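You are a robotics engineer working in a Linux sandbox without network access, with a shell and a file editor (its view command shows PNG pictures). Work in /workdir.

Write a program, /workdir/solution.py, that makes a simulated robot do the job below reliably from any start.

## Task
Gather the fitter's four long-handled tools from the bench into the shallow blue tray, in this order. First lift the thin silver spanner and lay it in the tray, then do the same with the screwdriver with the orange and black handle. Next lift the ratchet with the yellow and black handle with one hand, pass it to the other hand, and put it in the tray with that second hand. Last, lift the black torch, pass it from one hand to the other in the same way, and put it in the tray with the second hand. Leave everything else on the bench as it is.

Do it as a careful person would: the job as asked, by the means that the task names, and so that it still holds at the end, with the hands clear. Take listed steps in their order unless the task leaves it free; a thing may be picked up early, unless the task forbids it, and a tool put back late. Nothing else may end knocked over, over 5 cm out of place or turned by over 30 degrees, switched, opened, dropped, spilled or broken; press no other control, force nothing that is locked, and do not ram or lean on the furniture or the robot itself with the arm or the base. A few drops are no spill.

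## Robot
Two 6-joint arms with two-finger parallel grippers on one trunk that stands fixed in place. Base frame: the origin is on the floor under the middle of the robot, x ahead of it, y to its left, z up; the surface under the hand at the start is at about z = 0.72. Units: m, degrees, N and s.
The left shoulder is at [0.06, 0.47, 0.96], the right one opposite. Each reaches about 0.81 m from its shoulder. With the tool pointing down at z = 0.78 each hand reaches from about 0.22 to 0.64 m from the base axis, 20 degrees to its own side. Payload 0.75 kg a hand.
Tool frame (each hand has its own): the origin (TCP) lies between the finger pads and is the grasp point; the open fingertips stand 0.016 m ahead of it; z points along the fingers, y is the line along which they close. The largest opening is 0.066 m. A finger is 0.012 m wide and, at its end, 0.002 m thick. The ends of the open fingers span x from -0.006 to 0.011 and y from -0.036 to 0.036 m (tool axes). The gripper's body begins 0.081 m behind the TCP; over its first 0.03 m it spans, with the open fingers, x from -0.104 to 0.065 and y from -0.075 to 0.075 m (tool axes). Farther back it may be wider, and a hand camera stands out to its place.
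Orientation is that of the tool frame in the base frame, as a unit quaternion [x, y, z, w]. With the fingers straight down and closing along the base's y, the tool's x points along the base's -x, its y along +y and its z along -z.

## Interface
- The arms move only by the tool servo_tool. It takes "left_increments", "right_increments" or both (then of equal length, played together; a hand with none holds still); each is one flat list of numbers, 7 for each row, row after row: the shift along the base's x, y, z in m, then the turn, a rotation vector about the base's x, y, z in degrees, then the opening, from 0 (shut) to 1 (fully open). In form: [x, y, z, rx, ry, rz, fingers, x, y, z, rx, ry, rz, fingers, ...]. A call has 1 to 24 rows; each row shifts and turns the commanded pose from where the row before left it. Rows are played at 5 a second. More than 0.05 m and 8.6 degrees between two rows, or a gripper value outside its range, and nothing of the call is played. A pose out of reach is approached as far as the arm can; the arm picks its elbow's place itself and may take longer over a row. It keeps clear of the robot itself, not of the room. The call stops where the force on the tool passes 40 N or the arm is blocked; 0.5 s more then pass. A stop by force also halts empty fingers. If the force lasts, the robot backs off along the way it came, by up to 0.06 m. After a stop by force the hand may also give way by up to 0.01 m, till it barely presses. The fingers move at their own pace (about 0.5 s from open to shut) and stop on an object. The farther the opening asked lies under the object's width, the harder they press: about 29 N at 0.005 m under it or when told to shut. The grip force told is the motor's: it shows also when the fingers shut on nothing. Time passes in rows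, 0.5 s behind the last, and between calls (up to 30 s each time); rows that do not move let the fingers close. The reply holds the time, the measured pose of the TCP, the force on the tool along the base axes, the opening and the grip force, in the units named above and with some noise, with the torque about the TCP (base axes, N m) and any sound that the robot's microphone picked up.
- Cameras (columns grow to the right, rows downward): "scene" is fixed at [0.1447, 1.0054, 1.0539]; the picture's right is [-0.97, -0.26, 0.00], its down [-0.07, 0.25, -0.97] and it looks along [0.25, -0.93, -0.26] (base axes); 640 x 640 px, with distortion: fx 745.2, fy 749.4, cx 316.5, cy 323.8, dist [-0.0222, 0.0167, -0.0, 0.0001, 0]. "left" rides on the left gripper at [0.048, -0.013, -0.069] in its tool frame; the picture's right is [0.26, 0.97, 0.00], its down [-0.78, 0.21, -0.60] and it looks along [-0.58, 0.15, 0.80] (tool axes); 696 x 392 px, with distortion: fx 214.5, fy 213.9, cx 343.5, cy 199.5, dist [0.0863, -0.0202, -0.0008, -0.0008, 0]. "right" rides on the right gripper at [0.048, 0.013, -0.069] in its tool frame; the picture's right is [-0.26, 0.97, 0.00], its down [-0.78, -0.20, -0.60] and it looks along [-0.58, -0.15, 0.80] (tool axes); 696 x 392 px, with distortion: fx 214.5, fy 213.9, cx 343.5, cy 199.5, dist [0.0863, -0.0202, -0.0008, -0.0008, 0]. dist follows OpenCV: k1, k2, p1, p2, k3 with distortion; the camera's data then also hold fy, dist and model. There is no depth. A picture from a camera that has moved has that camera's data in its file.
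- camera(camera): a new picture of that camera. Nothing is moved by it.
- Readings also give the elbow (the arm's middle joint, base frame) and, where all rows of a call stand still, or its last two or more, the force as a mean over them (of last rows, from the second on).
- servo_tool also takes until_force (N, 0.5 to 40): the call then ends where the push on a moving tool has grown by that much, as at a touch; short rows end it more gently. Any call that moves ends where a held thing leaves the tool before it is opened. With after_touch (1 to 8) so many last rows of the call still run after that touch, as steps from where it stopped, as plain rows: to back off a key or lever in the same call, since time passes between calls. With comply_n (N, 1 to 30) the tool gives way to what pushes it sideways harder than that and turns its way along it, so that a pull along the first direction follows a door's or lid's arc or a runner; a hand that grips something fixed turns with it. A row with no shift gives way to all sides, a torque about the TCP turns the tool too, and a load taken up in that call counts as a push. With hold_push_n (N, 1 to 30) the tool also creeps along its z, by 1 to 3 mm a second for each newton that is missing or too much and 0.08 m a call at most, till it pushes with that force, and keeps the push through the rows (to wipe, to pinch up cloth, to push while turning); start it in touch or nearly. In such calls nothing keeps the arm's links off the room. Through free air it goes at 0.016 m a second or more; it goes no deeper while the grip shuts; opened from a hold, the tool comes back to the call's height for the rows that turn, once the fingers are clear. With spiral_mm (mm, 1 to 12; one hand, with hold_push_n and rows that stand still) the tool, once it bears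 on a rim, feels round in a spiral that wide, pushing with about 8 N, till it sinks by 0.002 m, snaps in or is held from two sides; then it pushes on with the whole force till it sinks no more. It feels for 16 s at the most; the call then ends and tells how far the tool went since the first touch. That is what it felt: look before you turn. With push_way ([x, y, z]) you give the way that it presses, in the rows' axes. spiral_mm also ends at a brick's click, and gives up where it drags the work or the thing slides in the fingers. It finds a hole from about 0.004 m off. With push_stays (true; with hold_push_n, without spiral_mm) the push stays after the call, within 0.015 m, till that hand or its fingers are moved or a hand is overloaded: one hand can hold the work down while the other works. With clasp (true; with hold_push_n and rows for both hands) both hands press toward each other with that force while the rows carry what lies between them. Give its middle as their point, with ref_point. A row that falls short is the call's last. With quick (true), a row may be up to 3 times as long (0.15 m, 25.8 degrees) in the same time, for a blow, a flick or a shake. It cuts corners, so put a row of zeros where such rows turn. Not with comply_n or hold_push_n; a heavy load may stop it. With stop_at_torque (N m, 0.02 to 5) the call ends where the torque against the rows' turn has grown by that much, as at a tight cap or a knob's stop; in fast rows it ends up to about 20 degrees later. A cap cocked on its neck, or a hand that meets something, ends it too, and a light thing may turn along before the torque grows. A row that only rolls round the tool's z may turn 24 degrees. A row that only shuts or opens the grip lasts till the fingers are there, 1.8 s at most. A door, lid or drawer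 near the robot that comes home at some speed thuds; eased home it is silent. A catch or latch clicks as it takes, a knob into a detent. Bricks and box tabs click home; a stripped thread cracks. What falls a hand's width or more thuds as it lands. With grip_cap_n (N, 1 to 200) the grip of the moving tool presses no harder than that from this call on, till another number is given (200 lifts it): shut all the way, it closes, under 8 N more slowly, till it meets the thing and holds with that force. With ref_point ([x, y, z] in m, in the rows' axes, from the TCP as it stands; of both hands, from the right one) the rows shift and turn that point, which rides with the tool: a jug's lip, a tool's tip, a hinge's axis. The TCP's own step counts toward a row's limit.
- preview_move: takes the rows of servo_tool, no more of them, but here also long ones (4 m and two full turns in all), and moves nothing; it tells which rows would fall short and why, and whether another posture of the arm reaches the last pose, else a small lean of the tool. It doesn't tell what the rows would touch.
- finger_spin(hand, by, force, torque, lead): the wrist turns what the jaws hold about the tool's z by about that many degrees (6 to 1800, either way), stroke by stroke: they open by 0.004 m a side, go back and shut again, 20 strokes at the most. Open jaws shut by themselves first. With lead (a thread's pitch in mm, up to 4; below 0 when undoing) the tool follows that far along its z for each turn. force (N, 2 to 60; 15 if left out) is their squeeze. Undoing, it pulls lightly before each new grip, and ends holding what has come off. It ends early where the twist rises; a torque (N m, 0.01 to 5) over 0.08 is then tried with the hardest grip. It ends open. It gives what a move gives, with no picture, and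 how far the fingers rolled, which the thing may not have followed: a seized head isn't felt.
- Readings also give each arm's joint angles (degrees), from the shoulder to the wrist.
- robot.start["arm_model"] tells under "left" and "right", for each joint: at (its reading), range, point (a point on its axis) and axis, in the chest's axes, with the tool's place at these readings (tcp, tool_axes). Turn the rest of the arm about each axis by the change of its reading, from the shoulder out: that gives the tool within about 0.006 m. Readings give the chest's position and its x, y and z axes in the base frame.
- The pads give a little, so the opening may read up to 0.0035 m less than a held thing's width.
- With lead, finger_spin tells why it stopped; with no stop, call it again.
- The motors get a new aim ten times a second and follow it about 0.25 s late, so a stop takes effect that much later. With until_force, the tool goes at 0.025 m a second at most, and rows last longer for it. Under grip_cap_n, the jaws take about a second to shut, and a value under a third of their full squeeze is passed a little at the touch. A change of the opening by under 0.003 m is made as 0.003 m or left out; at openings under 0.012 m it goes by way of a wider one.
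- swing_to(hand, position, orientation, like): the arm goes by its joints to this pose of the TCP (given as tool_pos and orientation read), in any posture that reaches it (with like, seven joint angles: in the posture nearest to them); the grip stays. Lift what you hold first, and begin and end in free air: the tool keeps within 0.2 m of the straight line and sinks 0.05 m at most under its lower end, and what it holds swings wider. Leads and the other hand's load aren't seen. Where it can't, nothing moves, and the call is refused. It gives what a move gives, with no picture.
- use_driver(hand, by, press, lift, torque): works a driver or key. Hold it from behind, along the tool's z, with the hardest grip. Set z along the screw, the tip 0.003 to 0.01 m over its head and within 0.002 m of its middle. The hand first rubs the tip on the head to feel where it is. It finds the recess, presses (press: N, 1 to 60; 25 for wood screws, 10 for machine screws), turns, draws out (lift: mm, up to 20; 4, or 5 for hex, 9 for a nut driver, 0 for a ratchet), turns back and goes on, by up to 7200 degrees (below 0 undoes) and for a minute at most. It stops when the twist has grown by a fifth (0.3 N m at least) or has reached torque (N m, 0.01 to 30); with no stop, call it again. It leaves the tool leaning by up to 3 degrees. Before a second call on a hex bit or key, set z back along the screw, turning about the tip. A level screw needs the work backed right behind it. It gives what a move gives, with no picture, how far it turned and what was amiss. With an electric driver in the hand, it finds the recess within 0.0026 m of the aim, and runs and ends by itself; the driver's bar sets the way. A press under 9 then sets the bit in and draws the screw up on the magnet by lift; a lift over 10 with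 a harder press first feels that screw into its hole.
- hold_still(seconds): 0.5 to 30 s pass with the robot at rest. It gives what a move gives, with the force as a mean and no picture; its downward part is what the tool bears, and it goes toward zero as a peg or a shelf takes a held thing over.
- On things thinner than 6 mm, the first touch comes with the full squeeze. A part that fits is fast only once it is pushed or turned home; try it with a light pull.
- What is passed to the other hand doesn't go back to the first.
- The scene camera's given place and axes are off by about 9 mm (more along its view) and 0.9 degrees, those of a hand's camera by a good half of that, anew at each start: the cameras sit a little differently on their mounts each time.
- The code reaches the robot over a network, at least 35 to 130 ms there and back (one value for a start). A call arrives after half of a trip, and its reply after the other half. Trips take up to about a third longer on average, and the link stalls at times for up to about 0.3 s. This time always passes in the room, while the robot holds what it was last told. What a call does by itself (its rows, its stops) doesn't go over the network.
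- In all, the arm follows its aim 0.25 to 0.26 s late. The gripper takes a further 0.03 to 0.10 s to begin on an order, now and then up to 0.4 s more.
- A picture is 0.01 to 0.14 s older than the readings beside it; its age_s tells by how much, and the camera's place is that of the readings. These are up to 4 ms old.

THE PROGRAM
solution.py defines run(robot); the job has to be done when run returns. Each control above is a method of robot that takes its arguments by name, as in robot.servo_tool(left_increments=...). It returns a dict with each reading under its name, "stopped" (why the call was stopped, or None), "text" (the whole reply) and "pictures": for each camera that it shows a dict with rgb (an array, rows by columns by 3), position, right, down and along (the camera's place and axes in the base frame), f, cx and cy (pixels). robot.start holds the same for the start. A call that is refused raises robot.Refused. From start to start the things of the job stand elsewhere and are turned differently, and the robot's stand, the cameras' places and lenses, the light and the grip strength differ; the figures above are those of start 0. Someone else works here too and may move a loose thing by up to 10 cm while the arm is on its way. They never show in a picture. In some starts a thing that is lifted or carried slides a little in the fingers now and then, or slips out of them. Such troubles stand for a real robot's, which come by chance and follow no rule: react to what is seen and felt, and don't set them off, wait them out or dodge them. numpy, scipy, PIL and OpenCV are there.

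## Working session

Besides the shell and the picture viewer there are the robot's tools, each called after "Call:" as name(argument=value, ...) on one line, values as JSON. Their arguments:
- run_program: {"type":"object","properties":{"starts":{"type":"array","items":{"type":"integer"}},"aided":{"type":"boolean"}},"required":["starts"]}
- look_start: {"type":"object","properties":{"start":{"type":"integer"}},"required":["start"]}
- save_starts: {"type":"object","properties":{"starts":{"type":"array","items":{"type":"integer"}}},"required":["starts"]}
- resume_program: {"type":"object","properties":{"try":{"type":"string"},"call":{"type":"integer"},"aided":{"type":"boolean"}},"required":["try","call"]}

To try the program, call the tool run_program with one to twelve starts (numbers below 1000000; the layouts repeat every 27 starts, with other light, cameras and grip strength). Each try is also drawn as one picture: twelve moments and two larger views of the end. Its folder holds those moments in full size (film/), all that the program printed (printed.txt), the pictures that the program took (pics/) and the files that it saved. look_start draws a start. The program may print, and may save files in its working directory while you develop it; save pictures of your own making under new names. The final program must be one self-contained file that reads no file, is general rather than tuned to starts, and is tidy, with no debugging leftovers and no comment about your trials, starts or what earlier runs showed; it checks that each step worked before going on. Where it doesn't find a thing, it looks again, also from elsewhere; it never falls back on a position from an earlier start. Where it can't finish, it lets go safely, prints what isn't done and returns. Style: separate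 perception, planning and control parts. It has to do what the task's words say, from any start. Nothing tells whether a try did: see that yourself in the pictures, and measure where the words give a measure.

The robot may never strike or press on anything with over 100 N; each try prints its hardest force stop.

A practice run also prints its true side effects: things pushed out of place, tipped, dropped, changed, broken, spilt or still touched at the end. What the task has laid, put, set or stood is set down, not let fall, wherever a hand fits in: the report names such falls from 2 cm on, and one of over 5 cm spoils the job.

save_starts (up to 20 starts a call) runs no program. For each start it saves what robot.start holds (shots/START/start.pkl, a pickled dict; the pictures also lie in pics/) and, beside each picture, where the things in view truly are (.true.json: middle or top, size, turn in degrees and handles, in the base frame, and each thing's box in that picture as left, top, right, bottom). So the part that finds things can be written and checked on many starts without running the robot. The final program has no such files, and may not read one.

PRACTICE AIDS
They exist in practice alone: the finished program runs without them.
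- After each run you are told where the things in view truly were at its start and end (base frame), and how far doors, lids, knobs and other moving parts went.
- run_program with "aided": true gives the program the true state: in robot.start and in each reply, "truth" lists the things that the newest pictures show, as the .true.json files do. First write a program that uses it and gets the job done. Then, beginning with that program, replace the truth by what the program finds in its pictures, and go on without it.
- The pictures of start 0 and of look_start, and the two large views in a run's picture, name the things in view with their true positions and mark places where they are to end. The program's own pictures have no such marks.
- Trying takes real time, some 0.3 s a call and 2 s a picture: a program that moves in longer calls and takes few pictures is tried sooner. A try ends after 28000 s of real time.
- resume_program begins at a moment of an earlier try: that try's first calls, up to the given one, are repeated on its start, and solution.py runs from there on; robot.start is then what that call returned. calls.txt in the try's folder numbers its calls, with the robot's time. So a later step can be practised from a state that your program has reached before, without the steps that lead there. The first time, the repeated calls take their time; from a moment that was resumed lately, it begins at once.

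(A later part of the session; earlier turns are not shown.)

View /workdir/dev/m_hand.png

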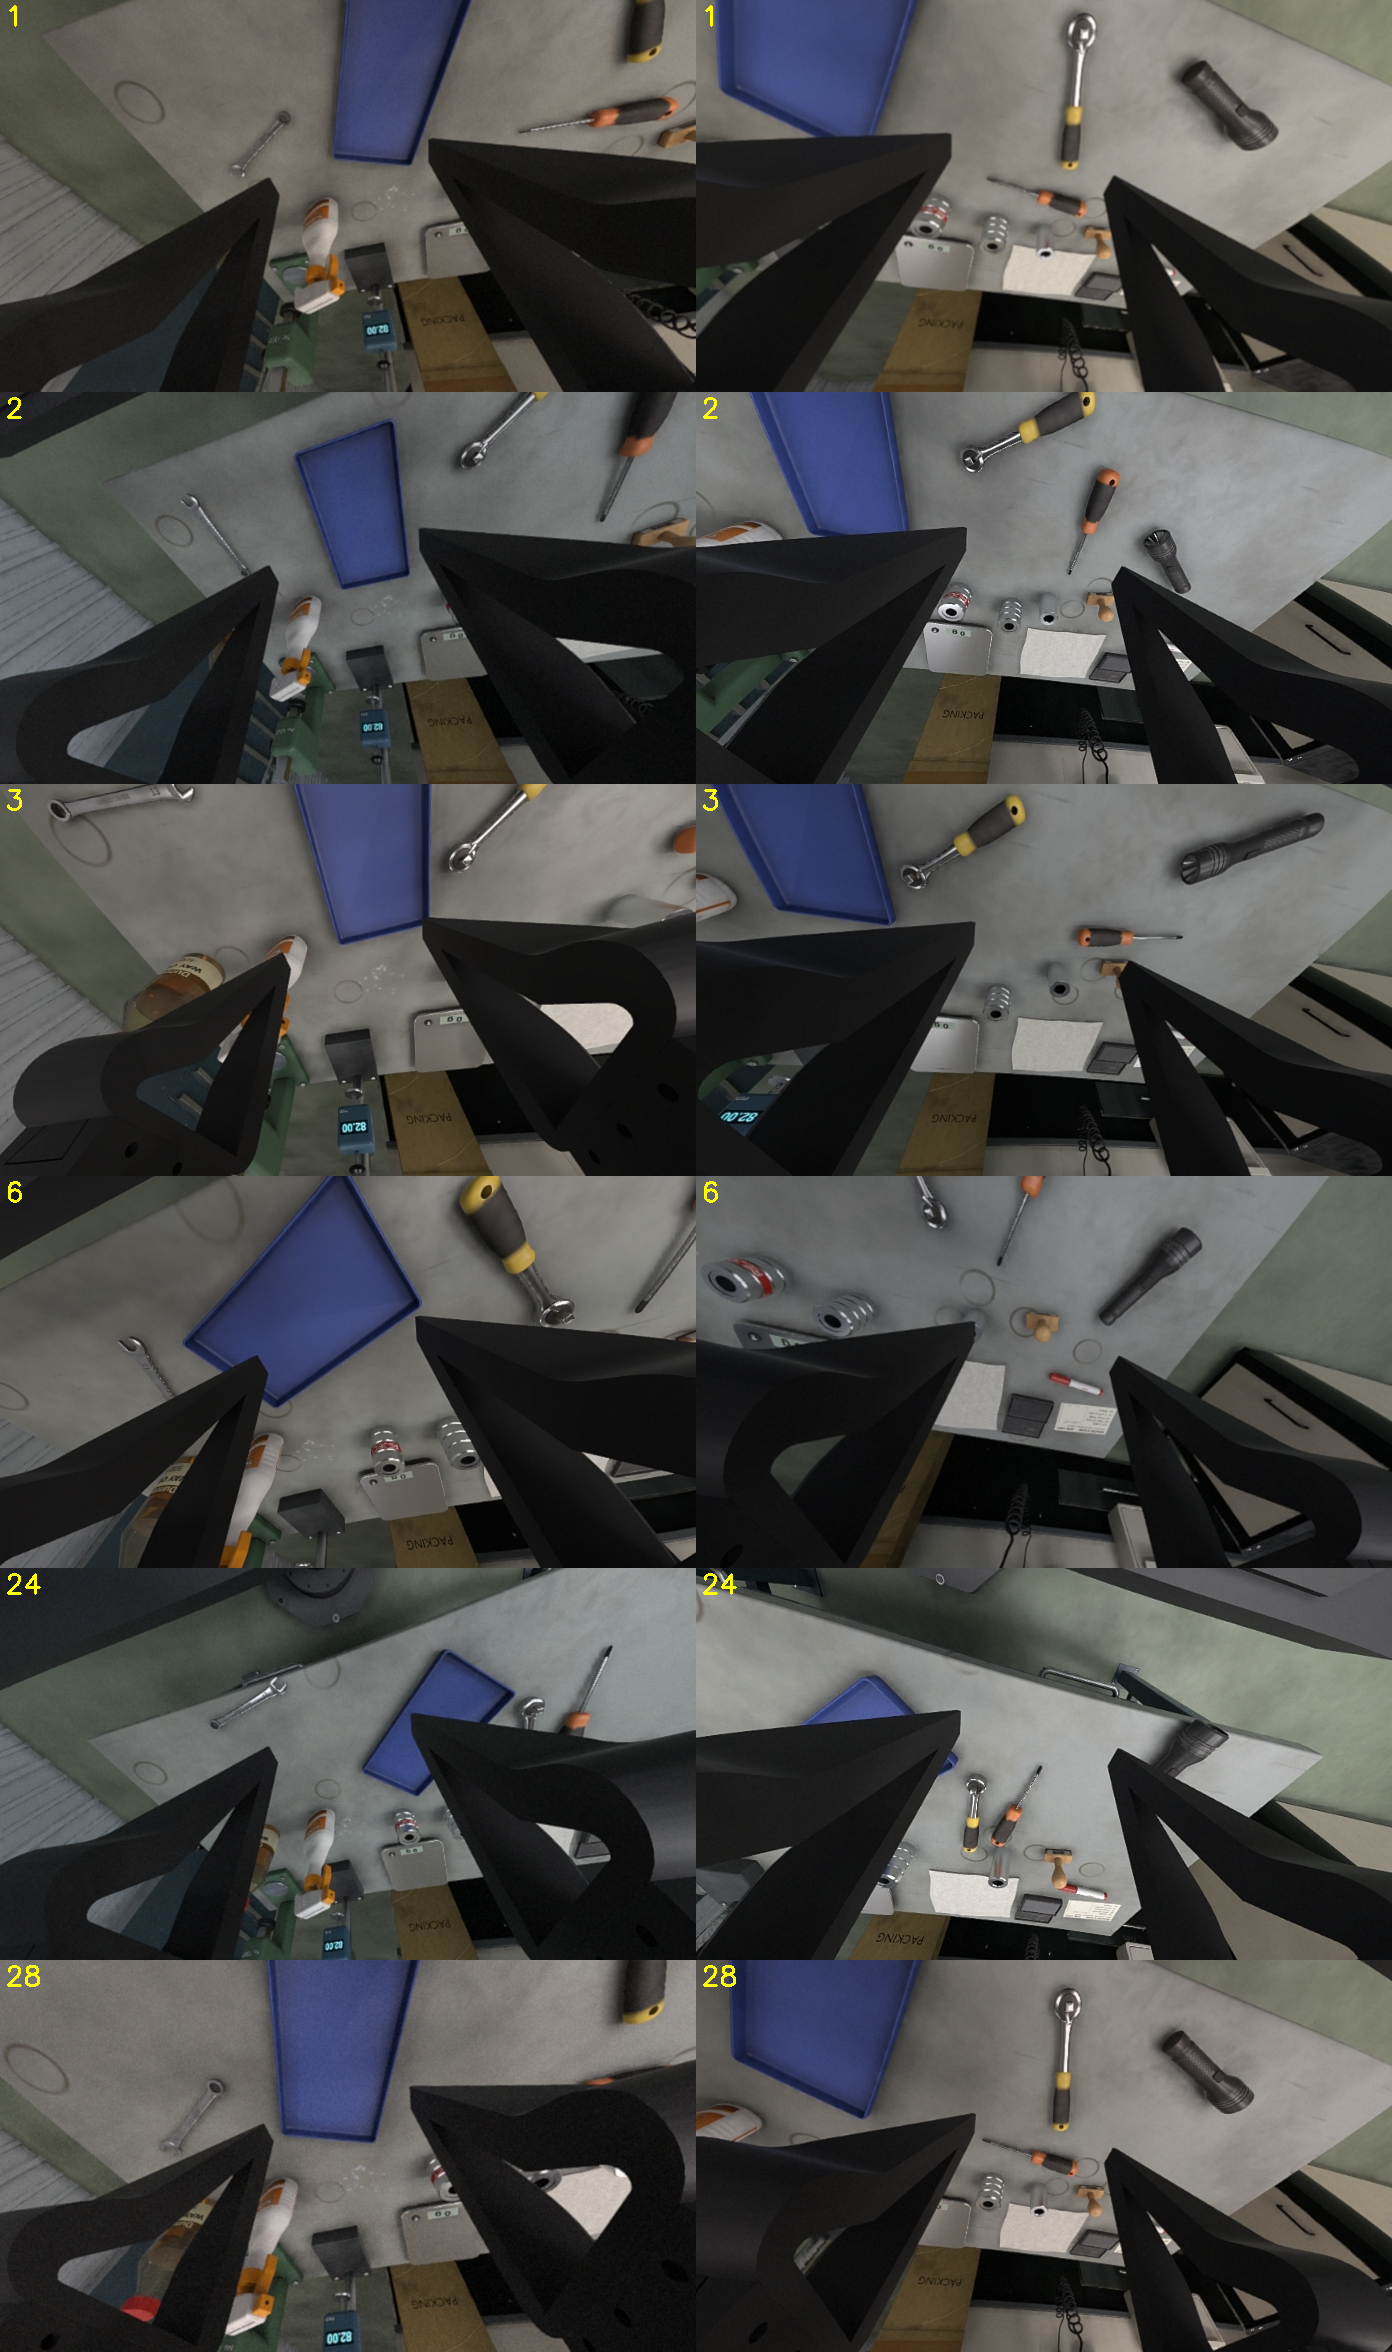

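```bash
cd /workdir; cat > dev/common.py <<'E'
import json,pickle,numpy as np,cv2
def truth(s):
    T={}
    for c in ['scene','left','right']:
        for t in json.load(open(f'/workdir/shots/{s}/pics/000_{c}.true.json'))['things']:
            if 'centre' in t: T[t['name']]=t
    return T
def start(s): return pickle.load(open(f'/workdir/shots/{s}/start.pkl','rb'))
E
cat > dev/reach.py <<'E'
from common import *
S={'L':np.array([.06,.47]),'R':np.array([.06,-.47])}
def f(t,h):
    p=np.array((t['handles'][0] if 'handles' in t and t['name']=='cross screwdriver' else t['centre'])[:2]); d=p-S[h]
    a=(t['yaw']-np.degrees(np.arctan2(d[1],d[0]))+90)%180-90
    return f"{h}{np.linalg.norm(d):.2f}/{a:3.0f}"
for s in range(27):
    T=truth(s)
    print(f'{s:2d}',' | '.join(n[:5]+' '+f(T[n],'L')+' '+f(T[n],'R') for n in ['work tray','spanner','cross screwdriver','ratchet','torch']))
E
cd dev; python3 reach.py
cat > camerr.py <<'E'
from common import *
from scipy.optimize import least_squares
from scipy.spatial.transform import Rotation as Ro
def proj(P,pic,dr=np.zeros(3),dp=np.zeros(3)):
    R=Ro.from_rotvec(dr).as_matrix()@np.array([pic['right'],pic['down'],pic['along']]).T
    q=(P-pic['position']-dp)@R; x=q[:,:2]/q[:,2:]; r2=(x**2).sum(1,keepdims=True); k=pic['dist']
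    x=x*(1+k[0]*r2+k[1]*r2**2); return x*[pic['f'],pic['fy']]+[pic['cx'],pic['cy']]
for s in range(14):
  d=start(s)
  for c in ['left','right']:
    pic=d['pictures'][c]
    th=[t for t in json.load(open(f'/workdir/shots/{s}/pics/000_{c}.true.json'))['things'] if 'box' in t and 'size' in t and t['box'][0]>2 and t['box'][1]>2 and t['box'][2]<693 and t['box'][3]<390]
    P=np.array([t['centre'] for t in th]); uv=np.array([[(t['box'][0]+t['box'][2])/2,(t['box'][1]+t['box'][3])/2] for t in th])
    r=least_squares(lambda x:(proj(P,pic,x)-uv).ravel(),np.zeros(3),loss='cauchy',f_scale=2)
    print(s,c,len(th),np.degrees(r.x).round(1),np.median(np.abs(r.fun)).round(1), pic['cx'],pic['cy'],pic['dist'][:2])
E
python3 camerr.py
```

```text
 0 work  L0.66/-67 R0.47/  2 | spann L0.92/  5 R0.27/-82 | cross L0.49/ 44 R0.90/-35 | ratch L0.56/ 26 R0.72/-68 | torch L0.40/ 77 R1.04/ 13
 1 work  L0.69/ 39 R0.47/-67 | spann L0.93/  4 R0.39/-76 | cross L0.55/-68 R0.85/ 31 | ratch L0.43/ 61 R0.72/-46 | torch L0.27/-89 R0.89/ -1
 2 work  L0.73/ 60 R0.46/-42 | spann L0.96/ 76 R0.31/ -0 | cross L0.40/ 39 R0.76/-66 | ratch L0.47/  1 R0.61/ 59 | torch L0.41/ 61 R0.97/-13
 3 work  L0.68/ 68 R0.43/-45 | spann L0.92/-13 R0.20/ 78 | cross L0.41/-55 R0.84/ 34 | ratch L0.52/  6 R0.58/ 68 | torch L0.20/-52 R0.93/ 41
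 4 work  L0.79/ 80 R0.37/-21 | spann L0.99/ 39 R0.32/-32 | cross L0.43/-36 R0.66/ 26 | ratch L0.58/-86 R0.52/-22 | torch L0.30/ 50 R0.92/-35
 5 work  L0.60/-26 R0.46/ 28 | spann L0.80/-33 R0.46/ 54 | cross L0.44/ 40 R0.77/-59 | ratch L0.61/-45 R0.72/ 46 | torch L0.35/ 33 R0.92/-49
 6 work  L0.58/ -8 R0.49/ 51 | spann L0.82/ 53 R0.34/-47 | cross L0.27/  6 R0.88/-89 | ratch L0.40/ 72 R0.73/-38 | torch L0.38/-39 R1.10/ 86
 7 work  L0.58/ 52 R0.47/-73 | spann L0.85/ 86 R0.26/-16 | cross L0.29/ 23 R0.87/-72 | ratch L0.46/ 47 R0.76/-51 | torch L0.36/ 28 R1.13/-21
 8 work  L0.64/ 63 R0.45/-53 | spann L0.98/-51 R0.32/ 56 | cross L0.37/-63 R0.77/ 10 | ratch L0.53/-89 R0.75/ -1 | torch L0.35/ -1 R0.98/-74
 9 work  L0.52/ 73 R0.60/-40 | spann L0.83/  1 R0.38/ 86 | cross L0.23/-27 R0.93/ 68 | ratch L0.44/ 20 R0.83/-69 | torch L0.38/ 82 R1.19/ 39
10 work  L0.70/-39 R0.40/ 26 | spann L0.94/  8 R0.30/-73 | cross L0.26/-57 R0.85/ 22 | ratch L0.46/-57 R0.73/ 22 | torch L0.32/ 35 R1.00/-35
11 work  L0.59/ 39 R0.52/-76 | spann L0.83/ 60 R0.33/-39 | cross L0.30/ 27 R0.85/-72 | ratch L0.45/-11 R0.77/ 71 | torch L0.37/  1 R1.11/-53
12 work  L0.58/ 56 R0.55/-56 | spann L0.77/ 85 R0.33/-26 | cross L0.30/ 18 R0.87/-75 | ratch L0.52/ 22 R0.79/-68 | torch L0.26/ 77 R1.08/ 25
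13 work  L0.56/ 55 R0.56/-61 | spann L0.76/-83 R0.31/-17 | cross L0.40/ 25 R0.85/-65 | ratch L0.47/ 78 R0.74/-21 | torch L0.41/ 33 R0.94/-44
14 work  L0.68/ -1 R0.40/ 61 | spann L0.99/-26 R0.36/ 82 | cross L0.44/-50 R0.90/ 49 | ratch L0.45/ 50 R0.73/-53 | torch L0.27/ 79 R0.97/  2
15 work  L0.72/-85 R0.36/-23 | spann L0.98/ 60 R0.26/-12 | cross L0.48/-59 R0.77/ 27 | ratch L0.43/-25 R0.65/ 37 | torch L0.30/ -7 R0.97/-82
16 work  L0.53/-89 R0.57/-26 | spann L0.84/ 77 R0.39/-16 | cross L0.29/ 39 R0.87/-55 | ratch L0.49/ 30 R0.85/-54 | torch L0.25/-32 R1.05/-88
17 work  L0.59/ -8 R0.54/ 59 | spann L0.89/-15 R0.43/ 82 | cross L0.38/ 17 R0.90/-66 | ratch L0.49/ 43 R0.78/-49 | torch L0.46/-13 R1.11/-70
18 work  L0.62/ 65 R0.46/-55 | spann L0.84/ 22 R0.32/-76 | cross L0.23/ 76 R1.03/ 14 | ratch L0.41/-47 R0.68/ 17 | torch L0.41/ 31 R1.14/-21
19 work  L0.71/-47 R0.48/ 30 | spann L0.88/ 66 R0.39/-19 | cross L0.44/ 57 R0.77/-41 | ratch L0.56/ 59 R0.72/-34 | torch L0.33/  1 R0.88/-88
20 work  L0.60/ 51 R0.62/-51 | spann L0.93/  3 R0.45/-75 | cross L0.43/-32 R0.84/ 59 | ratch L0.48/ 45 R0.70/-59 | torch L0.49/ 84 R1.01/ 17
21 work  L0.66/ 83 R0.45/-30 | spann L1.01/ -2 R0.39/-71 | cross L0.29/ 36 R0.80/-74 | ratch L0.46/ 49 R0.62/-71 | torch L0.29/ -7 R0.93/-90
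22 work  L0.58/ 61 R0.48/-65 | spann L0.91/ 46 R0.25/-43 | cross L0.33/-44 R0.68/  3 | ratch L0.48/-49 R0.72/ 30 | torch L0.23/-50 R0.96/ 52
23 work  L0.72/ 88 R0.45/-16 | spann L1.00/-28 R0.28/ 81 | cross L0.43/ 19 R0.78/-79 | ratch L0.54/ 29 R0.60/-82 | torch L0.38/-26 R1.00/ 84
24 work  L0.53/ -4 R0.72/ 79 | spann L0.70/ -9 R0.37/ 53 | cross L0.51/  0 R0.97/-71 | ratch L0.52/ 20 R0.91/-57 | torch L0.31/-30 R1.09/-83
25 work  L0.47/ -9 R0.62/ 52 | spann L0.81/ 40 R0.40/-55 | cross L0.28/-62 R0.84/ 16 | ratch L0.49/ 15 R0.90/-64 | torch L0.41/-72 R1.16/ 59
26 work  L0.75/-31 R0.49/ 52 | spann L1.01/-42 R0.42/ 69 | cross L0.49/ 36 R0.78/-57 | ratch L0.56/ 52 R0.65/-49 | torch L0.34/ 83 R0.84/-14
0 left 5 [-1.2 -0.9  0.7] 1.5 343.5 199.5 [ 0.0863 -0.0202]
0 right 6 [-1.  -0.5 -1.2] 3.0 343.5 199.5 [ 0.0863 -0.0202]
1 left 7 [ 2.4 -2.8  1.5] 1.5 343.5 199.5 [ 0.0863 -0.0202]
1 right 4 [ 1.1 -2.3 -0.4] 1.2 343.5 199.5 [ 0.0863 -0.0202]
2 left 6 [ 1.7 -1.3 -2.7] 1.2 343.5 199.5 [ 0.0863 -0.0202]
2 right 4 [-1.1 -0.3  0.1] 1.5 343.5 199.5 [ 0.0863 -0.0202]
3 left 6 [ 2.2 -1.2 -1.7] 1.2 343.5 199.5 [ 0.0863 -0.0202]
3 right 2 [-3.6  8.6 13.8] 0.2 343.5 199.5 [ 0.0863 -0.0202]
4 left 7 [ 1.3 -2.2 -4.8] 1.1 343.5 199.5 [ 0.0863 -0.0202]
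4 right 4 [-2.5 -3.3 -3.2] 2.2 343.5 199.5 [ 0.0863 -0.0202]
5 left 3 [ 2.5 -0.3  1.8] 0.4 343.5 199.5 [ 0.0863 -0.0202]
5 right 6 [-0.2 -0.2 -0.4] 2.5 343.5 199.5 [ 0.0863 -0.0202]
6 left 6 [-0.1  0.5  0.7] 1.0 343.5 199.5 [ 0.0863 -0.0202]
6 right 3 [-1.5 -0.1 -2. ] 0.5 343.5 199.5 [ 0.0863 -0.0202]
7 left 4 [ 4.5 -2.9 -7.3] 0.4 343.5 199.5 [ 0.0863 -0.0202]
7 right 6 [ 4.7 -0.4 -2.3] 1.8 343.5 199.5 [ 0.0863 -0.0202]
8 left 6 [ 6.7 -1.8 -2.1] 1.9 343.5 199.5 [ 0.0863 -0.0202]
8 right 4 [ 2.6 -0.8 -0.6] 1.9 343.5 199.5 [ 0.0863 -0.0202]
9 left 6 [-3.4  2.3  0.2] 1.5 343.5 199.5 [ 0.0863 -0.0202]
9 right 4 [-1.3 -1.9  2.1] 0.6 343.5 199.5 [ 0.0863 -0.0202]
10 left 7 [-1.5  0.9  1.2] 2.2 343.5 199.5 [ 0.0863 -0.0202]
10 right 4 [ 0.6 -0.1  0.6] 7.2 343.5 199.5 [ 0.0863 -0.0202]
11 left 5 [ 1.6  1.4 -2.5] 1.0 343.5 199.5 [ 0.0863 -0.0202]
11 right 5 [ 1.1 -1.7 -1.9] 2.7 343.5 199.5 [ 0.0863 -0.0202]
12 left 4 [-0.9 -0.9 -5.6] 0.6 343.5 199.5 [ 0.0863 -0.0202]
12 right 6 [-1.6  1.2  2.8] 17.9 343.5 199.5 [ 0.0863 -0.0202]
13 left 5 [ 3.3  1.2 -2.7] 1.0 343.5 199.5 [ 0.0863 -0.0202]
13 right 5 [ 2.   0.1 -2.8] 2.0 343.5 199.5 [ 0.0863 -0.0202]
```

```bash
cd /workdir; cat > dev/probe_lib.py <<'E'
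import numpy as np, pickle, time, cv2
from scipy.spatial.transform import Rotation as Ro
DOWN=np.diag([-1.,1,-1])
def rz(a): return Ro.from_euler('z',a,degrees=True).as_matrix()
def rx(a): return Ro.from_euler('x',a,degrees=True).as_matrix()
def ry(a): return Ro.from_euler('y',a,degrees=True).as_matrix()
class B:
    def __init__(s,robot):
        s.r=robot; s.last=robot.start; s.log=[]; s.g={'left':1.,'right':1.}
        s.cmd={h:s.pose(h) for h in s.g}
    def pose(s,h): return np.array(s.last[h+'_tool_pos']),Ro.from_quat(s.last[h+'_orientation']).as_matrix()
    def rec(s,tag,r):
        if 'left_tool_pos' in r: s.last=r
        s.log.append((tag,dict(r),{h:(s.cmd[h][0].copy(),s.cmd[h][1].copy()) for h in s.cmd})); return r
    def go(s,tg,step=0.04,tag='go',**kw):
        n=1
        for h,(p,R) in tg.items():
            p0,R0=s.cmd[h]; n=max(n,np.ceil(np.linalg.norm(p-p0)/step),np.ceil(np.degrees(Ro.from_matrix(R@R0.T).magnitude())/8))
        n=int(n); row={h:list((np.array(p)-s.cmd[h][0])/n)+list(np.degrees(Ro.from_matrix(R@s.cmd[h][1].T).as_rotvec())/n)+[s.g[h]] for h,(p,R) in tg.items()}
        for h,(p,R) in tg.items(): s.cmd[h]=(np.array(p,float),R)
        while n>0:
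            k=min(n,24); n-=k
            r=s.rec(tag,s.r.servo_tool(**{h+'_increments':[float(v) for v in row[h]]*k for h in row},**kw))
        for h in tg:
            p,R=s.pose(h); print(tag,h,'t',r['time'],'err',((p-s.cmd[h][0])*1000).round(1),np.degrees(Ro.from_matrix(R@s.cmd[h][1].T).as_rotvec()).round(1),'F',r[h+'_force'],'op',r[h+'_opening'],r['stopped'])
        return r
    def cam(s,c,tag='cam'): return s.rec(tag,s.r.camera(camera=c))
    def save(s): pickle.dump(s.log,open('log.pkl','wb'))
E
cat dev/probe_lib.py > solution.py; cat >> solution.py <<'E'
def run(robot):
    b=B(robot)
    t0=time.time()
    r=b.go({'right':b.cmd['right']}); print({k:(v if k not in('pictures','truth','text') else len(v)) for k,v in r.items()}); print(r['text'][:1500]); print(time.time()-t0)
    r=b.go({'right':b.cmd['right']})
    r=b.cam('right'); print(r.keys(), r['text'][:300])
    b.go({'right':([0.30,-0.3,1.0],DOWN),'left':([0.3,0.2,1.0],DOWN)})
    b.go({'right':b.cmd['right']})
    b.cam('right');b.cam('left')
    for g in (0.5,0.0,1.0):
        b.g={'left':g,'right':g}
        b.go(dict(b.cmd)); b.go(dict(b.cmd)); b.cam('right');b.cam('left')
    b.go({'left':([0.38,0.3,0.88],DOWN)}); b.cam('scene')
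    b.go({'left':([0.38,0.3,0.88],rz(-90)@DOWN)}); b.cam('scene')
    b.go({'left':([0.35,0.06,0.9],rx(-60)@DOWN),'right':([0.35,-0.06,0.9],rx(60)@DOWN)}); b.cam('scene'); b.cam('right');b.cam('left')
    print(robot.preview_move(left_increments=[0,-0.3,-0.1,60,0,0,1])['text'])
    print(robot.preview_move(left_increments=[-0.2,0.1,-0.1,60,0,0,1]))
    b.save(); print(time.time()-t0)
E
```

```text
(no output)
```

Call:
run_program(starts=[0], aided=true)

```text
start 0: the program ran to its end; ended at 18 s after 29 calls; force stops 0; side effects: none; picture: runs/004_start0/film.png
truly, at the start (base frame, m): spanner middle [0.32, -0.409, 0.724], turned 111.0 degrees; work tray top [0.369, -0.113, 0.722], turned 51.0 degrees; cross screwdriver middle [0.466, 0.277, 0.735], turned -156.0 degrees; ratchet middle [0.49, 0.113, 0.736], turned -14.0 degrees; work tray middle [0.369, -0.113, 0.731], turned 51.0 degrees; torch middle [0.464, 0.488, 0.742], turned 80.0 degrees; rubber stamp middle [0.622, 0.34, 0.759], turned -80.0 degrees; cleaner spray bottle trigger middle [0.596, -0.283, 0.9], turned to -0.0 degrees (shut 0.0, open 20.0); metal sleeve middle [0.652, 0.22, 0.755], turned -90.0 degrees; grooved bush middle [0.65, 0.11, 0.756], turned -90.0 degrees; cleaner spray bottle middle [0.612, -0.31, 0.832], turned -60.0 degrees; red-taped reject bush middle [0.63, -0.01, 0.756], turned -90.0 degrees; right bench drawer middle [0.395, -0.207, 0.594], slid to 0.0 (shut 0.0, open 0.34); left bench drawer middle [0.395, 0.387, 0.594], slid to 0.0 (shut 0.0, open 0.34); marker pen middle [0.705, 0.55, 0.729], turned -96.0 degrees
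truly, at the end (base frame, m): spanner middle [0.32, -0.409, 0.724], turned 111.0 degrees; work tray top [0.369, -0.113, 0.722], turned 51.0 degrees; cross screwdriver middle [0.466, 0.277, 0.735], turned -156.0 degrees; ratchet middle [0.49, 0.113, 0.736], turned -14.0 degrees; work tray middle [0.369, -0.113, 0.731], turned 51.0 degrees; torch middle [0.464, 0.488, 0.742], turned 80.0 degrees; red-taped reject bush middle [0.63, -0.01, 0.756], turned -90.0 degrees; cleaner spray bottle trigger middle [0.596, -0.283, 0.9], turned to -0.0 degrees (shut 0.0, open 20.0); grooved bush middle [0.65, 0.11, 0.756], turned -90.0 degrees; right bench drawer middle [0.395, -0.207, 0.594], slid to 0.0 (shut 0.0, open 0.34); metal sleeve middle [0.652, 0.22, 0.755], turned -90.0 degrees; cleaner spray bottle middle [0.612, -0.31, 0.832], turned -60.0 degrees; rubber stamp middle [0.622, 0.34, 0.759], turned -80.0 degrees; parts scale tare button middle [0.754, -0.065, 0.739], slid to -0.0 (shut 0.0, open 0.002)
truly, parts that move: cleaner spray bottle trigger turns from 0 (shut) to 20 (open) degrees: -0 at the start, -0 to -0 on the way, -0 at the end; right bench drawer slides from 0 (shut) to 340 (open) mm: 0 at the start, 0 to 0 on the way, 0 at the end; left bench drawer slides from 0 (shut) to 340 (open) mm: 0 at the start, 0 to 0 on the way, 0 at the end; parts scale tare button slides from 0 (shut) to 2 (open) mm: -0 at the start, -0 to -0 on the way, -0 at the end
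all short': "row 1 (row 1: the arm would meet the robot's body; short by 0.053 m and 13.0 degrees; no clear posture reaches the last pose from here)", 'truth': [{'name': 'spanner', 'centre': [0.32, -0.409, 0.724], 'size': [0.174, 0.03, 0.009], 'yaw': 111.0, 'tilt': 1, 'foot_top_z': [0.718, 0.729], 'handles': [[0.32, -0.408, 0.724]]}, {'name': 'work tray', 'top': [0.369, -0.113, 0.722], 'size': [0.23, 0.12], 'yaw': 51.0}, {'name': 'cross screwdriver', 'centre': [0.466, 0.277, 0.735], 'size': [0.204, 0.034, 0.031], 'yaw': -156.0, 'tilt': 0, 'foot_top_z': [0.72, 0.751], 'handles': [[0.517, 0.3, 0.735]]}, {'name': 'ratchet', 'centre': [0.49, 0.113, 0.736], 'size': [0.199, 0.034, 0.032], 'yaw': -14.0, 'tilt': 0, 'foot_top_z': [0.72, 0.752], 'handles': [[0.439, 0.126, 0.732]]}, {'name': 'work tray', 'centre': [0.369, -0.113, 0.731], 'size': [0.26, 0.15, 0.022], 'yaw': 51.0, 'tilt': 0, 'foot_top_z': [0.72, 0.742]}, {'name': 'torch', 'centre': [0.464, 0.488, 0.742], 'size': [0.167, 0.044, 0.044], 'yaw': 80.0, 'tilt': 0, 'foot_top_z': [0.72, 0.764], 'handles': [[0.461, 0.465, 0.738]]}, {'name': 'red-taped reject bush', 'centre': [0.63, -0.01, 0.756], 'size': [0.052, 0.051, 0.072], 'yaw': -90.0, 'tilt': 0, 'foot_top_z': [0.72, 0.792]}, {'name': 'cleaner spray bottle trigger', 'centre': [0.596, -0.283, 0.9], 'handles': [[0.593, -0.277, 0.895]], 'moves': 'turns', 'axis': [-0.87, -0.5, 0.0], 'pivot': [0.599, -0.287, 0.923], 'now': -0.0, 'shut_open': [0.0, 20.0]}, {'name': 'grooved bush', 'centre': [0.65, 0.11, 0.756], 'size': [0.052, 0.051, 0.072], 'yaw': -90.0, 'tilt': 0, 'foot_top_z': [0.72, 0.792]}, {'name': 'right bench drawer', 'centre': [0.395, -0.207, 0.594], 'handles': [[0.23, -0.207, 0.61]], 'moves': 'slides', 'axis': [-1.0, 0.0, 0.0], 'now': 0.0, 'shut_open': [0.0, 0.34]},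 {'name': 'metal sleeve', 'centre': [0.652, 0.22, 0.755], 'size': [0.04, 0.039, 0.07], 'yaw': -90.0, 'tilt': 0, 'foot_top_z': [0.72, 0.79]}, {'name': 'cleaner spray bottle', 'centre': [0.612, -0.31, 0.832], 'size': [0.099, 0.052, 0.225], 'yaw': -60.0, 'tilt': 0, 'foot_top_z': [0.72, 0.945]}, {'name': 'rubber stamp', 'centre': [0.622, 0.34, 0.759], 'size': [0.062, 0.032, 0.078], 'yaw': -80.0, 'tilt': 0, 'foot_top_z': [0.72, 0.798], 'handles': [[0.622, 0.34, 0.781]]}, {'name': 'parts scale tare button', 'centre': [0.754, -0.065, 0.739], 'handles': [[0.754, -0.065, 0.741]], 'moves': 'slides', 'axis': [0.0, 0.0, -1.0], 'now': -0.0, 'shut_open': [0.0, 0.002]}], 'pictures': {}}
19.946719884872437
```

```bash
cd /workdir; ls runs/004_start0 runs/004_start0/*/ | head -60; cut -c1-900 runs/004_start0/printed.txt | head -70 | grep -v "^truth"; head -8 runs/004_start0/calls.txt | cut -c1-200
```

```text
runs/004_start0:
calls.txt
film
film.png
log.pkl
pics
printed.txt
solution.py

runs/004_start0/film/:
00_0s.png
01_6s.png
02_6s.png
03_11s.png
04_11s.png
05_11s.png
06_11s.png
07_14s.png
08_14s.png
09_18s.png
10_18s.png
11_18s.png

runs/004_start0/pics/:
000_left.json
000_left.png
000_right.json
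000_right.png
000_scene.json
000_scene.png
003_right.json
003_right.png
006_right.json
006_right.png
007_left.json
007_left.png
011_right.json
011_right.png
012_left.json
012_left.png
015_right.json
015_right.png
016_left.json
016_left.png
019_right.json
019_right.png
020_left.json
020_left.png
023_scene.json
023_scene.png
025_scene.json
025_scene.png
027_scene.json
027_scene.png
028_right.json
028_right.png
029_left.json
029_left.png
go right t 0.8 err [-0.1  0.1  0. ] [0. 0. 0.] F [2.5, 2.4, 2.0] op 0.066 None
{'stopped': None, 'text': 825, 'time': 0.8, 'left_tool_pos': [0.4526, 0.3018, 0.9982], 'left_orientation': [0.0, 1.0, 0.002, -0.003], 'left_force': [2.7, -2.0, 3.3], 'left_mean force': [2.18, -1.07, 1.84], 'left_moment': [0.26, 0.28, 0.01], 'left_opening': 0.066, 'left_grip_force': 0.1, 'left_joint angles': [23.2, 14.2, 0.0, 83.1, 0.0, 83.2, 23.2], 'left_elbow': [0.181, 0.4179, 1.236], 'right_tool_pos': [0.3311, -0.1249, 0.9819], 'right_orientation': [-0.001, 1.0, -0.006, -0.003], 'right_force': [2.5, 2.4, 2.0], 'right_mean force': [1.18, 2.41, 0.96], 'right_moment': [-0.24, 0.07, 0.0], 'right_opening': 0.066, 'right_grip_force': 0.2, 'right_joint angles': [51.9, 17.1, 0.0, 82.0, 0.0, 81.6, 51.7], 'right_elbow': [0.1499, -0.356, 1.2289], "right joints allow a turn about the tool's z of": [120.0, -220.0], 'chest position': [-0.0, -0.0, 0.9601], 'chest axes': [[1.0, 0.0, 0.0], [0.0, 1.0, 0
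time: 0.8
left_tool_pos: [0.4526, 0.3018, 0.9982]
left_orientation: [0.0, 1.0, 0.002, -0.003]
left_force: [2.7, -2.0, 3.3]
left_mean force: [2.18, -1.07, 1.84]
left_moment: [0.26, 0.28, 0.01]
left_opening: 0.066
left_grip_force: 0.1
left_joint angles: [23.2, 14.2, 0.0, 83.1, 0.0, 83.2, 23.2]
left_elbow: [0.181, 0.4179, 1.236]
right_tool_pos: [0.3311, -0.1249, 0.9819]
right_orientation: [-0.001, 1.0, -0.006, -0.003]
right_force: [2.5, 2.4, 2.0]
right_mean force: [1.18, 2.41, 0.96]
right_moment: [-0.24, 0.07, 0.0]
right_opening: 0.066
right_grip_force: 0.2
right_joint angles: [51.9, 17.1, 0.0, 82.0, 0.0, 81.6, 51.7]
right_elbow: [0.1499, -0.356, 1.2289]
right joints allow a turn about the tool's z of: [120.0, -220.0]
chest position: [-0.0, -0.0, 0.9601]
chest axes: [[1.0, 0.0, 0.0], [0.0, 1.0, 0.0], [0.0, 0.0, 1.0]]
0.5010554790496826
go right t 1.5 err [-0.1  0.1  0. ] [0. 0. 0.] F [0.9, 2.6, 0.9] op 0.066 None
dict_keys(['stopped', 'text', 'taken', 'truth', 'pictures']) taken
go right t 3.1 err [1.9 3.6 0.9] [ 0.1  0.3 -0.1] F [8.8, 8.1, 1.3] op 0.066 None
go left t 3.1 err [ 1.8  0.  -4.2] [0.8 0.6 0.2] F [10.8, -12.8, 2.9] op 0.066 None
go right t 3.9 err [1.4 1.9 0.6] [ 0.1  0.3 -0.2] F [9.3, 8.2, 1.0] op 0.066 None
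go left t 4.9 err [ 0.8 -0.7 -4.4] [0.8 0.5 0.2] F [11.4, -11.7, 2.7] op 0.033 None
go right t 4.9 err [1.3 1.7 0.5] [ 0.1  0.3 -0.2] F [8.5, 6.0, 1.1] op 0.033 None
go left t 5.7 err [ 0.7 -0.7 -4.5] [0.8 0.5 0.2] F [11.0, -12.1, 2.4] op 0.033 None
go right t 5.7 err [1.2 1.7 0.5] [ 0.1  0.3 -0.2] F [7.8, 6.2, -0.3] op 0.033 None
go left t 6.7 err [ 0.4 -0.7 -4.4] [0.9 0.5 0.3] F [6.2, -6.0, -1.8] op 0.0 None
go right t 6.7 err [1.1 1.5 0.5] [ 0.1  0.3 -0.2] F [7.8, 8.1, 1.8] op 0.0 None
go left t 7.5 err [ 0.4 -0.7 -4.4] [0.9 0.5 0.3] F [7.3, -6.9, -2.0] op 0.0 None
go right t 7.5 err [1.1 1.4 0.5] [ 0.1  0.3 -0.2] F [8.0, 7.8, 0.4] op 0.0 None
go left t 8.7 err [ 0.3 -0.7 -4.4] [0.8 0.3 0.1] F [9.0, -8.2, 1.2] op 0.0658 None
go right t 8.7 err [0.8 1.4 0.2] [ 0.1  0.3 -0.2] F [8.5, 7.5, 0.9] op 0.0656 None
go left t 9.5 err [ 0.3 -0.6 -4.4] [0.8 0.3 0.1] F [7.7, -6.8, 1.2] op 0.0658 None
go right t 9.5 err [0.7 1.3 0.2] [ 0.1  0.3 -0.2] F [8.2, 6.4, 1.2] op 0.0656 None
go left t 11.1 err [-0.6 -1.2  9.5] [-0.3 -1.   0. ] F [1.8, -1.5, 6.8] op 0.0658 None
go left t 14.1 err [-4.   0.8  5. ] [-0.7  1.2  0.2] F [-11.8, 5.3, -1.2] op 0.0658 None
go left t 17.6 err [1.4 1.9 6.9] [-0.3 -0.6  0.6] F [3.5, -0.8, 5.1] op 0.0658 None
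go right t 17.6 err [-0.1 -4.4  2.5] [-0.3  0.2 -1. ] F [-8.7, -7.7, 4.3] op 0.0656 None
left hand would fall short: row 1 (row 1: the arm would meet the other arm; short by 0.144 m and 28.0 degrees; no clear posture reaches the last pose from here)
{'stopped': None, 'text': "left hand would fall short: row 1 (row 1: the arm would meet the robot's body; short by 0.053 m and 13.0 degrees; no clear posture reaches the last pose from here)", 'left hand would fall short': "row 1 (row 1: the arm would meet the robot's body; short by 0.053 m and 13.0 degrees; no clear posture reaches the last pose from here)", 'truth': [{'name': 'spanner', 'centre': [0.32, -0.409, 0.724], 'size': [0.174, 0.03, 0.009], 'yaw': 111.0, 'tilt': 1, 'foot_top_z': [0.718, 0.729], 'handles': [[0.32, -0.408, 0.724]]}, {'name': 'work tray', 'top': [0.369, -0.113, 0.722], 'size': [0.23, 0.12], 'yaw': 51.0}, {'name': 'cross screwdriver', 'centre': [0.466, 0.277, 0.735], 'size': [0.204, 0.034, 0.031], 'yaw': -156.0, 'tilt': 0, 'foot_top_z': [0.72, 0.751], 'handles': [[0.517, 0.3, 0.735]]}, {'name': 'ratchet', 'centre': [0.49, 0.113, 0.736], 'size': [0.199, 0.034, 0.032
19.946719884872437
1 0.8 s servo_tool
2 1.5 s servo_tool
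3 1.6 s camera
4 3.1 s servo_tool
5 3.9 s servo_tool
6 3.9 s camera
7 4.0 s camera
8 4.9 s servo_tool
```

View /workdir/runs/004_start0/film.png

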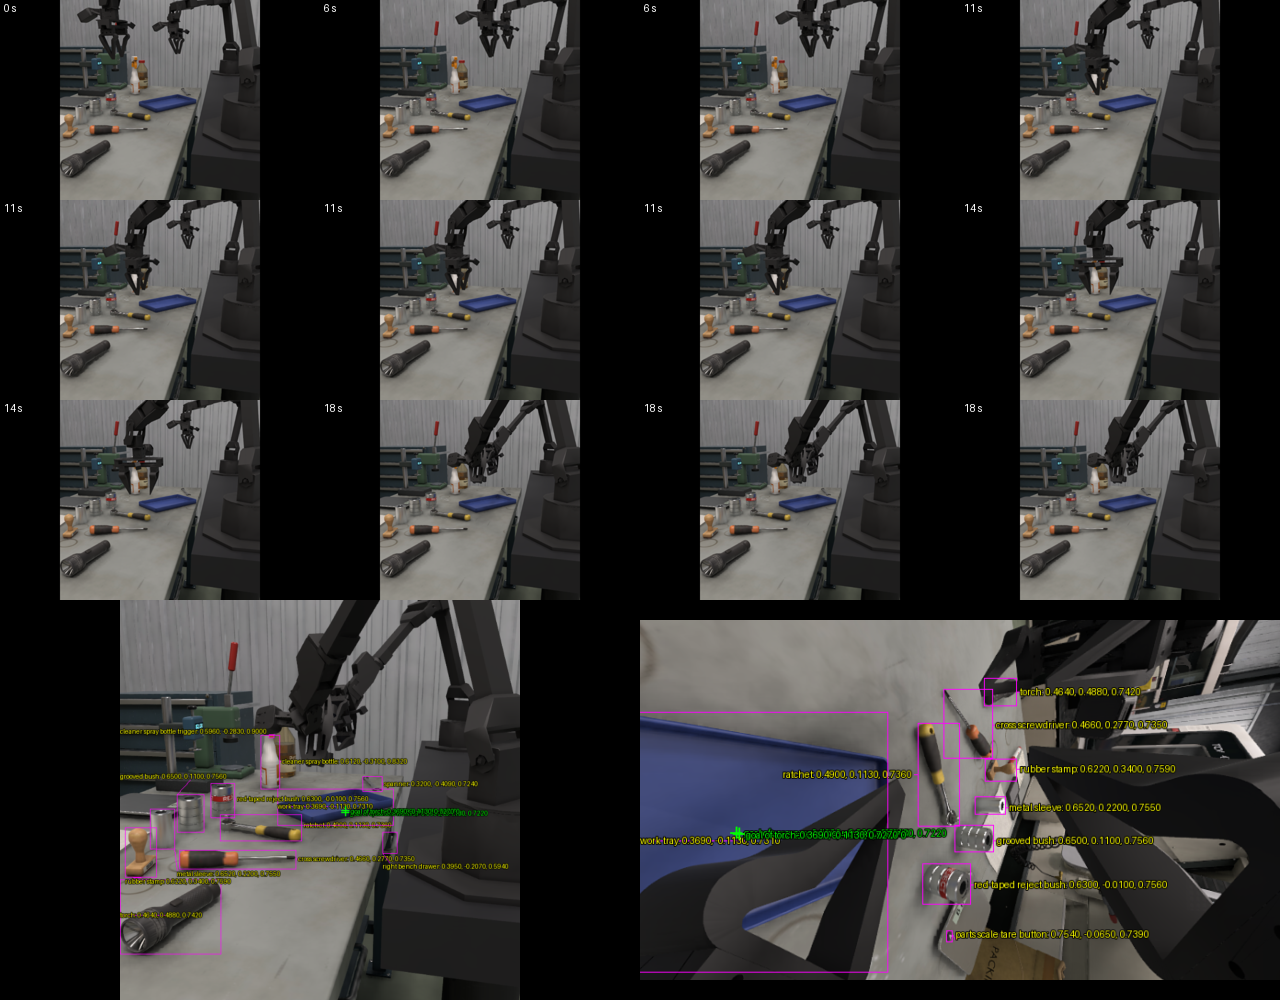

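```bash
cd /workdir; python3 - <<'E'
import cv2,numpy as np,json
p='runs/004_start0/pics/'
def proj(P,pic):
    R=np.array([pic['right'],pic['down'],pic['along']]).T
    q=(P-pic['position'])@R; x=q[:,:2]/q[:,2:]; r2=(x**2).sum(1,keepdims=True); k=pic['dist']
    x=x*(1+k[0]*r2+k[1]*r2**2); return x*[pic['f'],pic['fy']]+[pic['cx'],pic['cy']]
ims=[]
for n in ('023','025'):
    im=cv2.imread(p+n+'_scene.png'); im=(255*(im/255.)**0.55).astype(np.uint8)
    pic=json.load(open(p+n+'_scene.json'))
    im=cv2.resize(im[40:340,80:380],None,fx=2.5,fy=2.5,interpolation=cv2.INTER_CUBIC)
    G=np.array([[0.38+dx,0.3,0.888+dz] for dx in np.arange(-.1,.141,.02) for dz in np.arange(-0.02,0.2,.02)])
    for u,g in zip(proj(G,pic),G):
        cv2.circle(im,tuple(((u-[80,40])*2.5).astype(int)),2,(0,0,255) if abs(g[0]-.38)<1e-3 or abs(g[2]-.888)<1e-3 else (0,255,0),-1)
    ims.append(im)
cv2.imwrite('dev/a.png',np.hstack(ims))
ims=[(255*(cv2.imread(p+n+'.png')/255.)**0.7).astype(np.uint8) for n in ('006_right','007_left','011_right','012_left','015_right','016_left')]
cv2.imwrite('dev/b.png',np.vstack([np.hstack(ims[i:i+2]) for i in (0,2,4)]))
E
```

```text
(no output)
```

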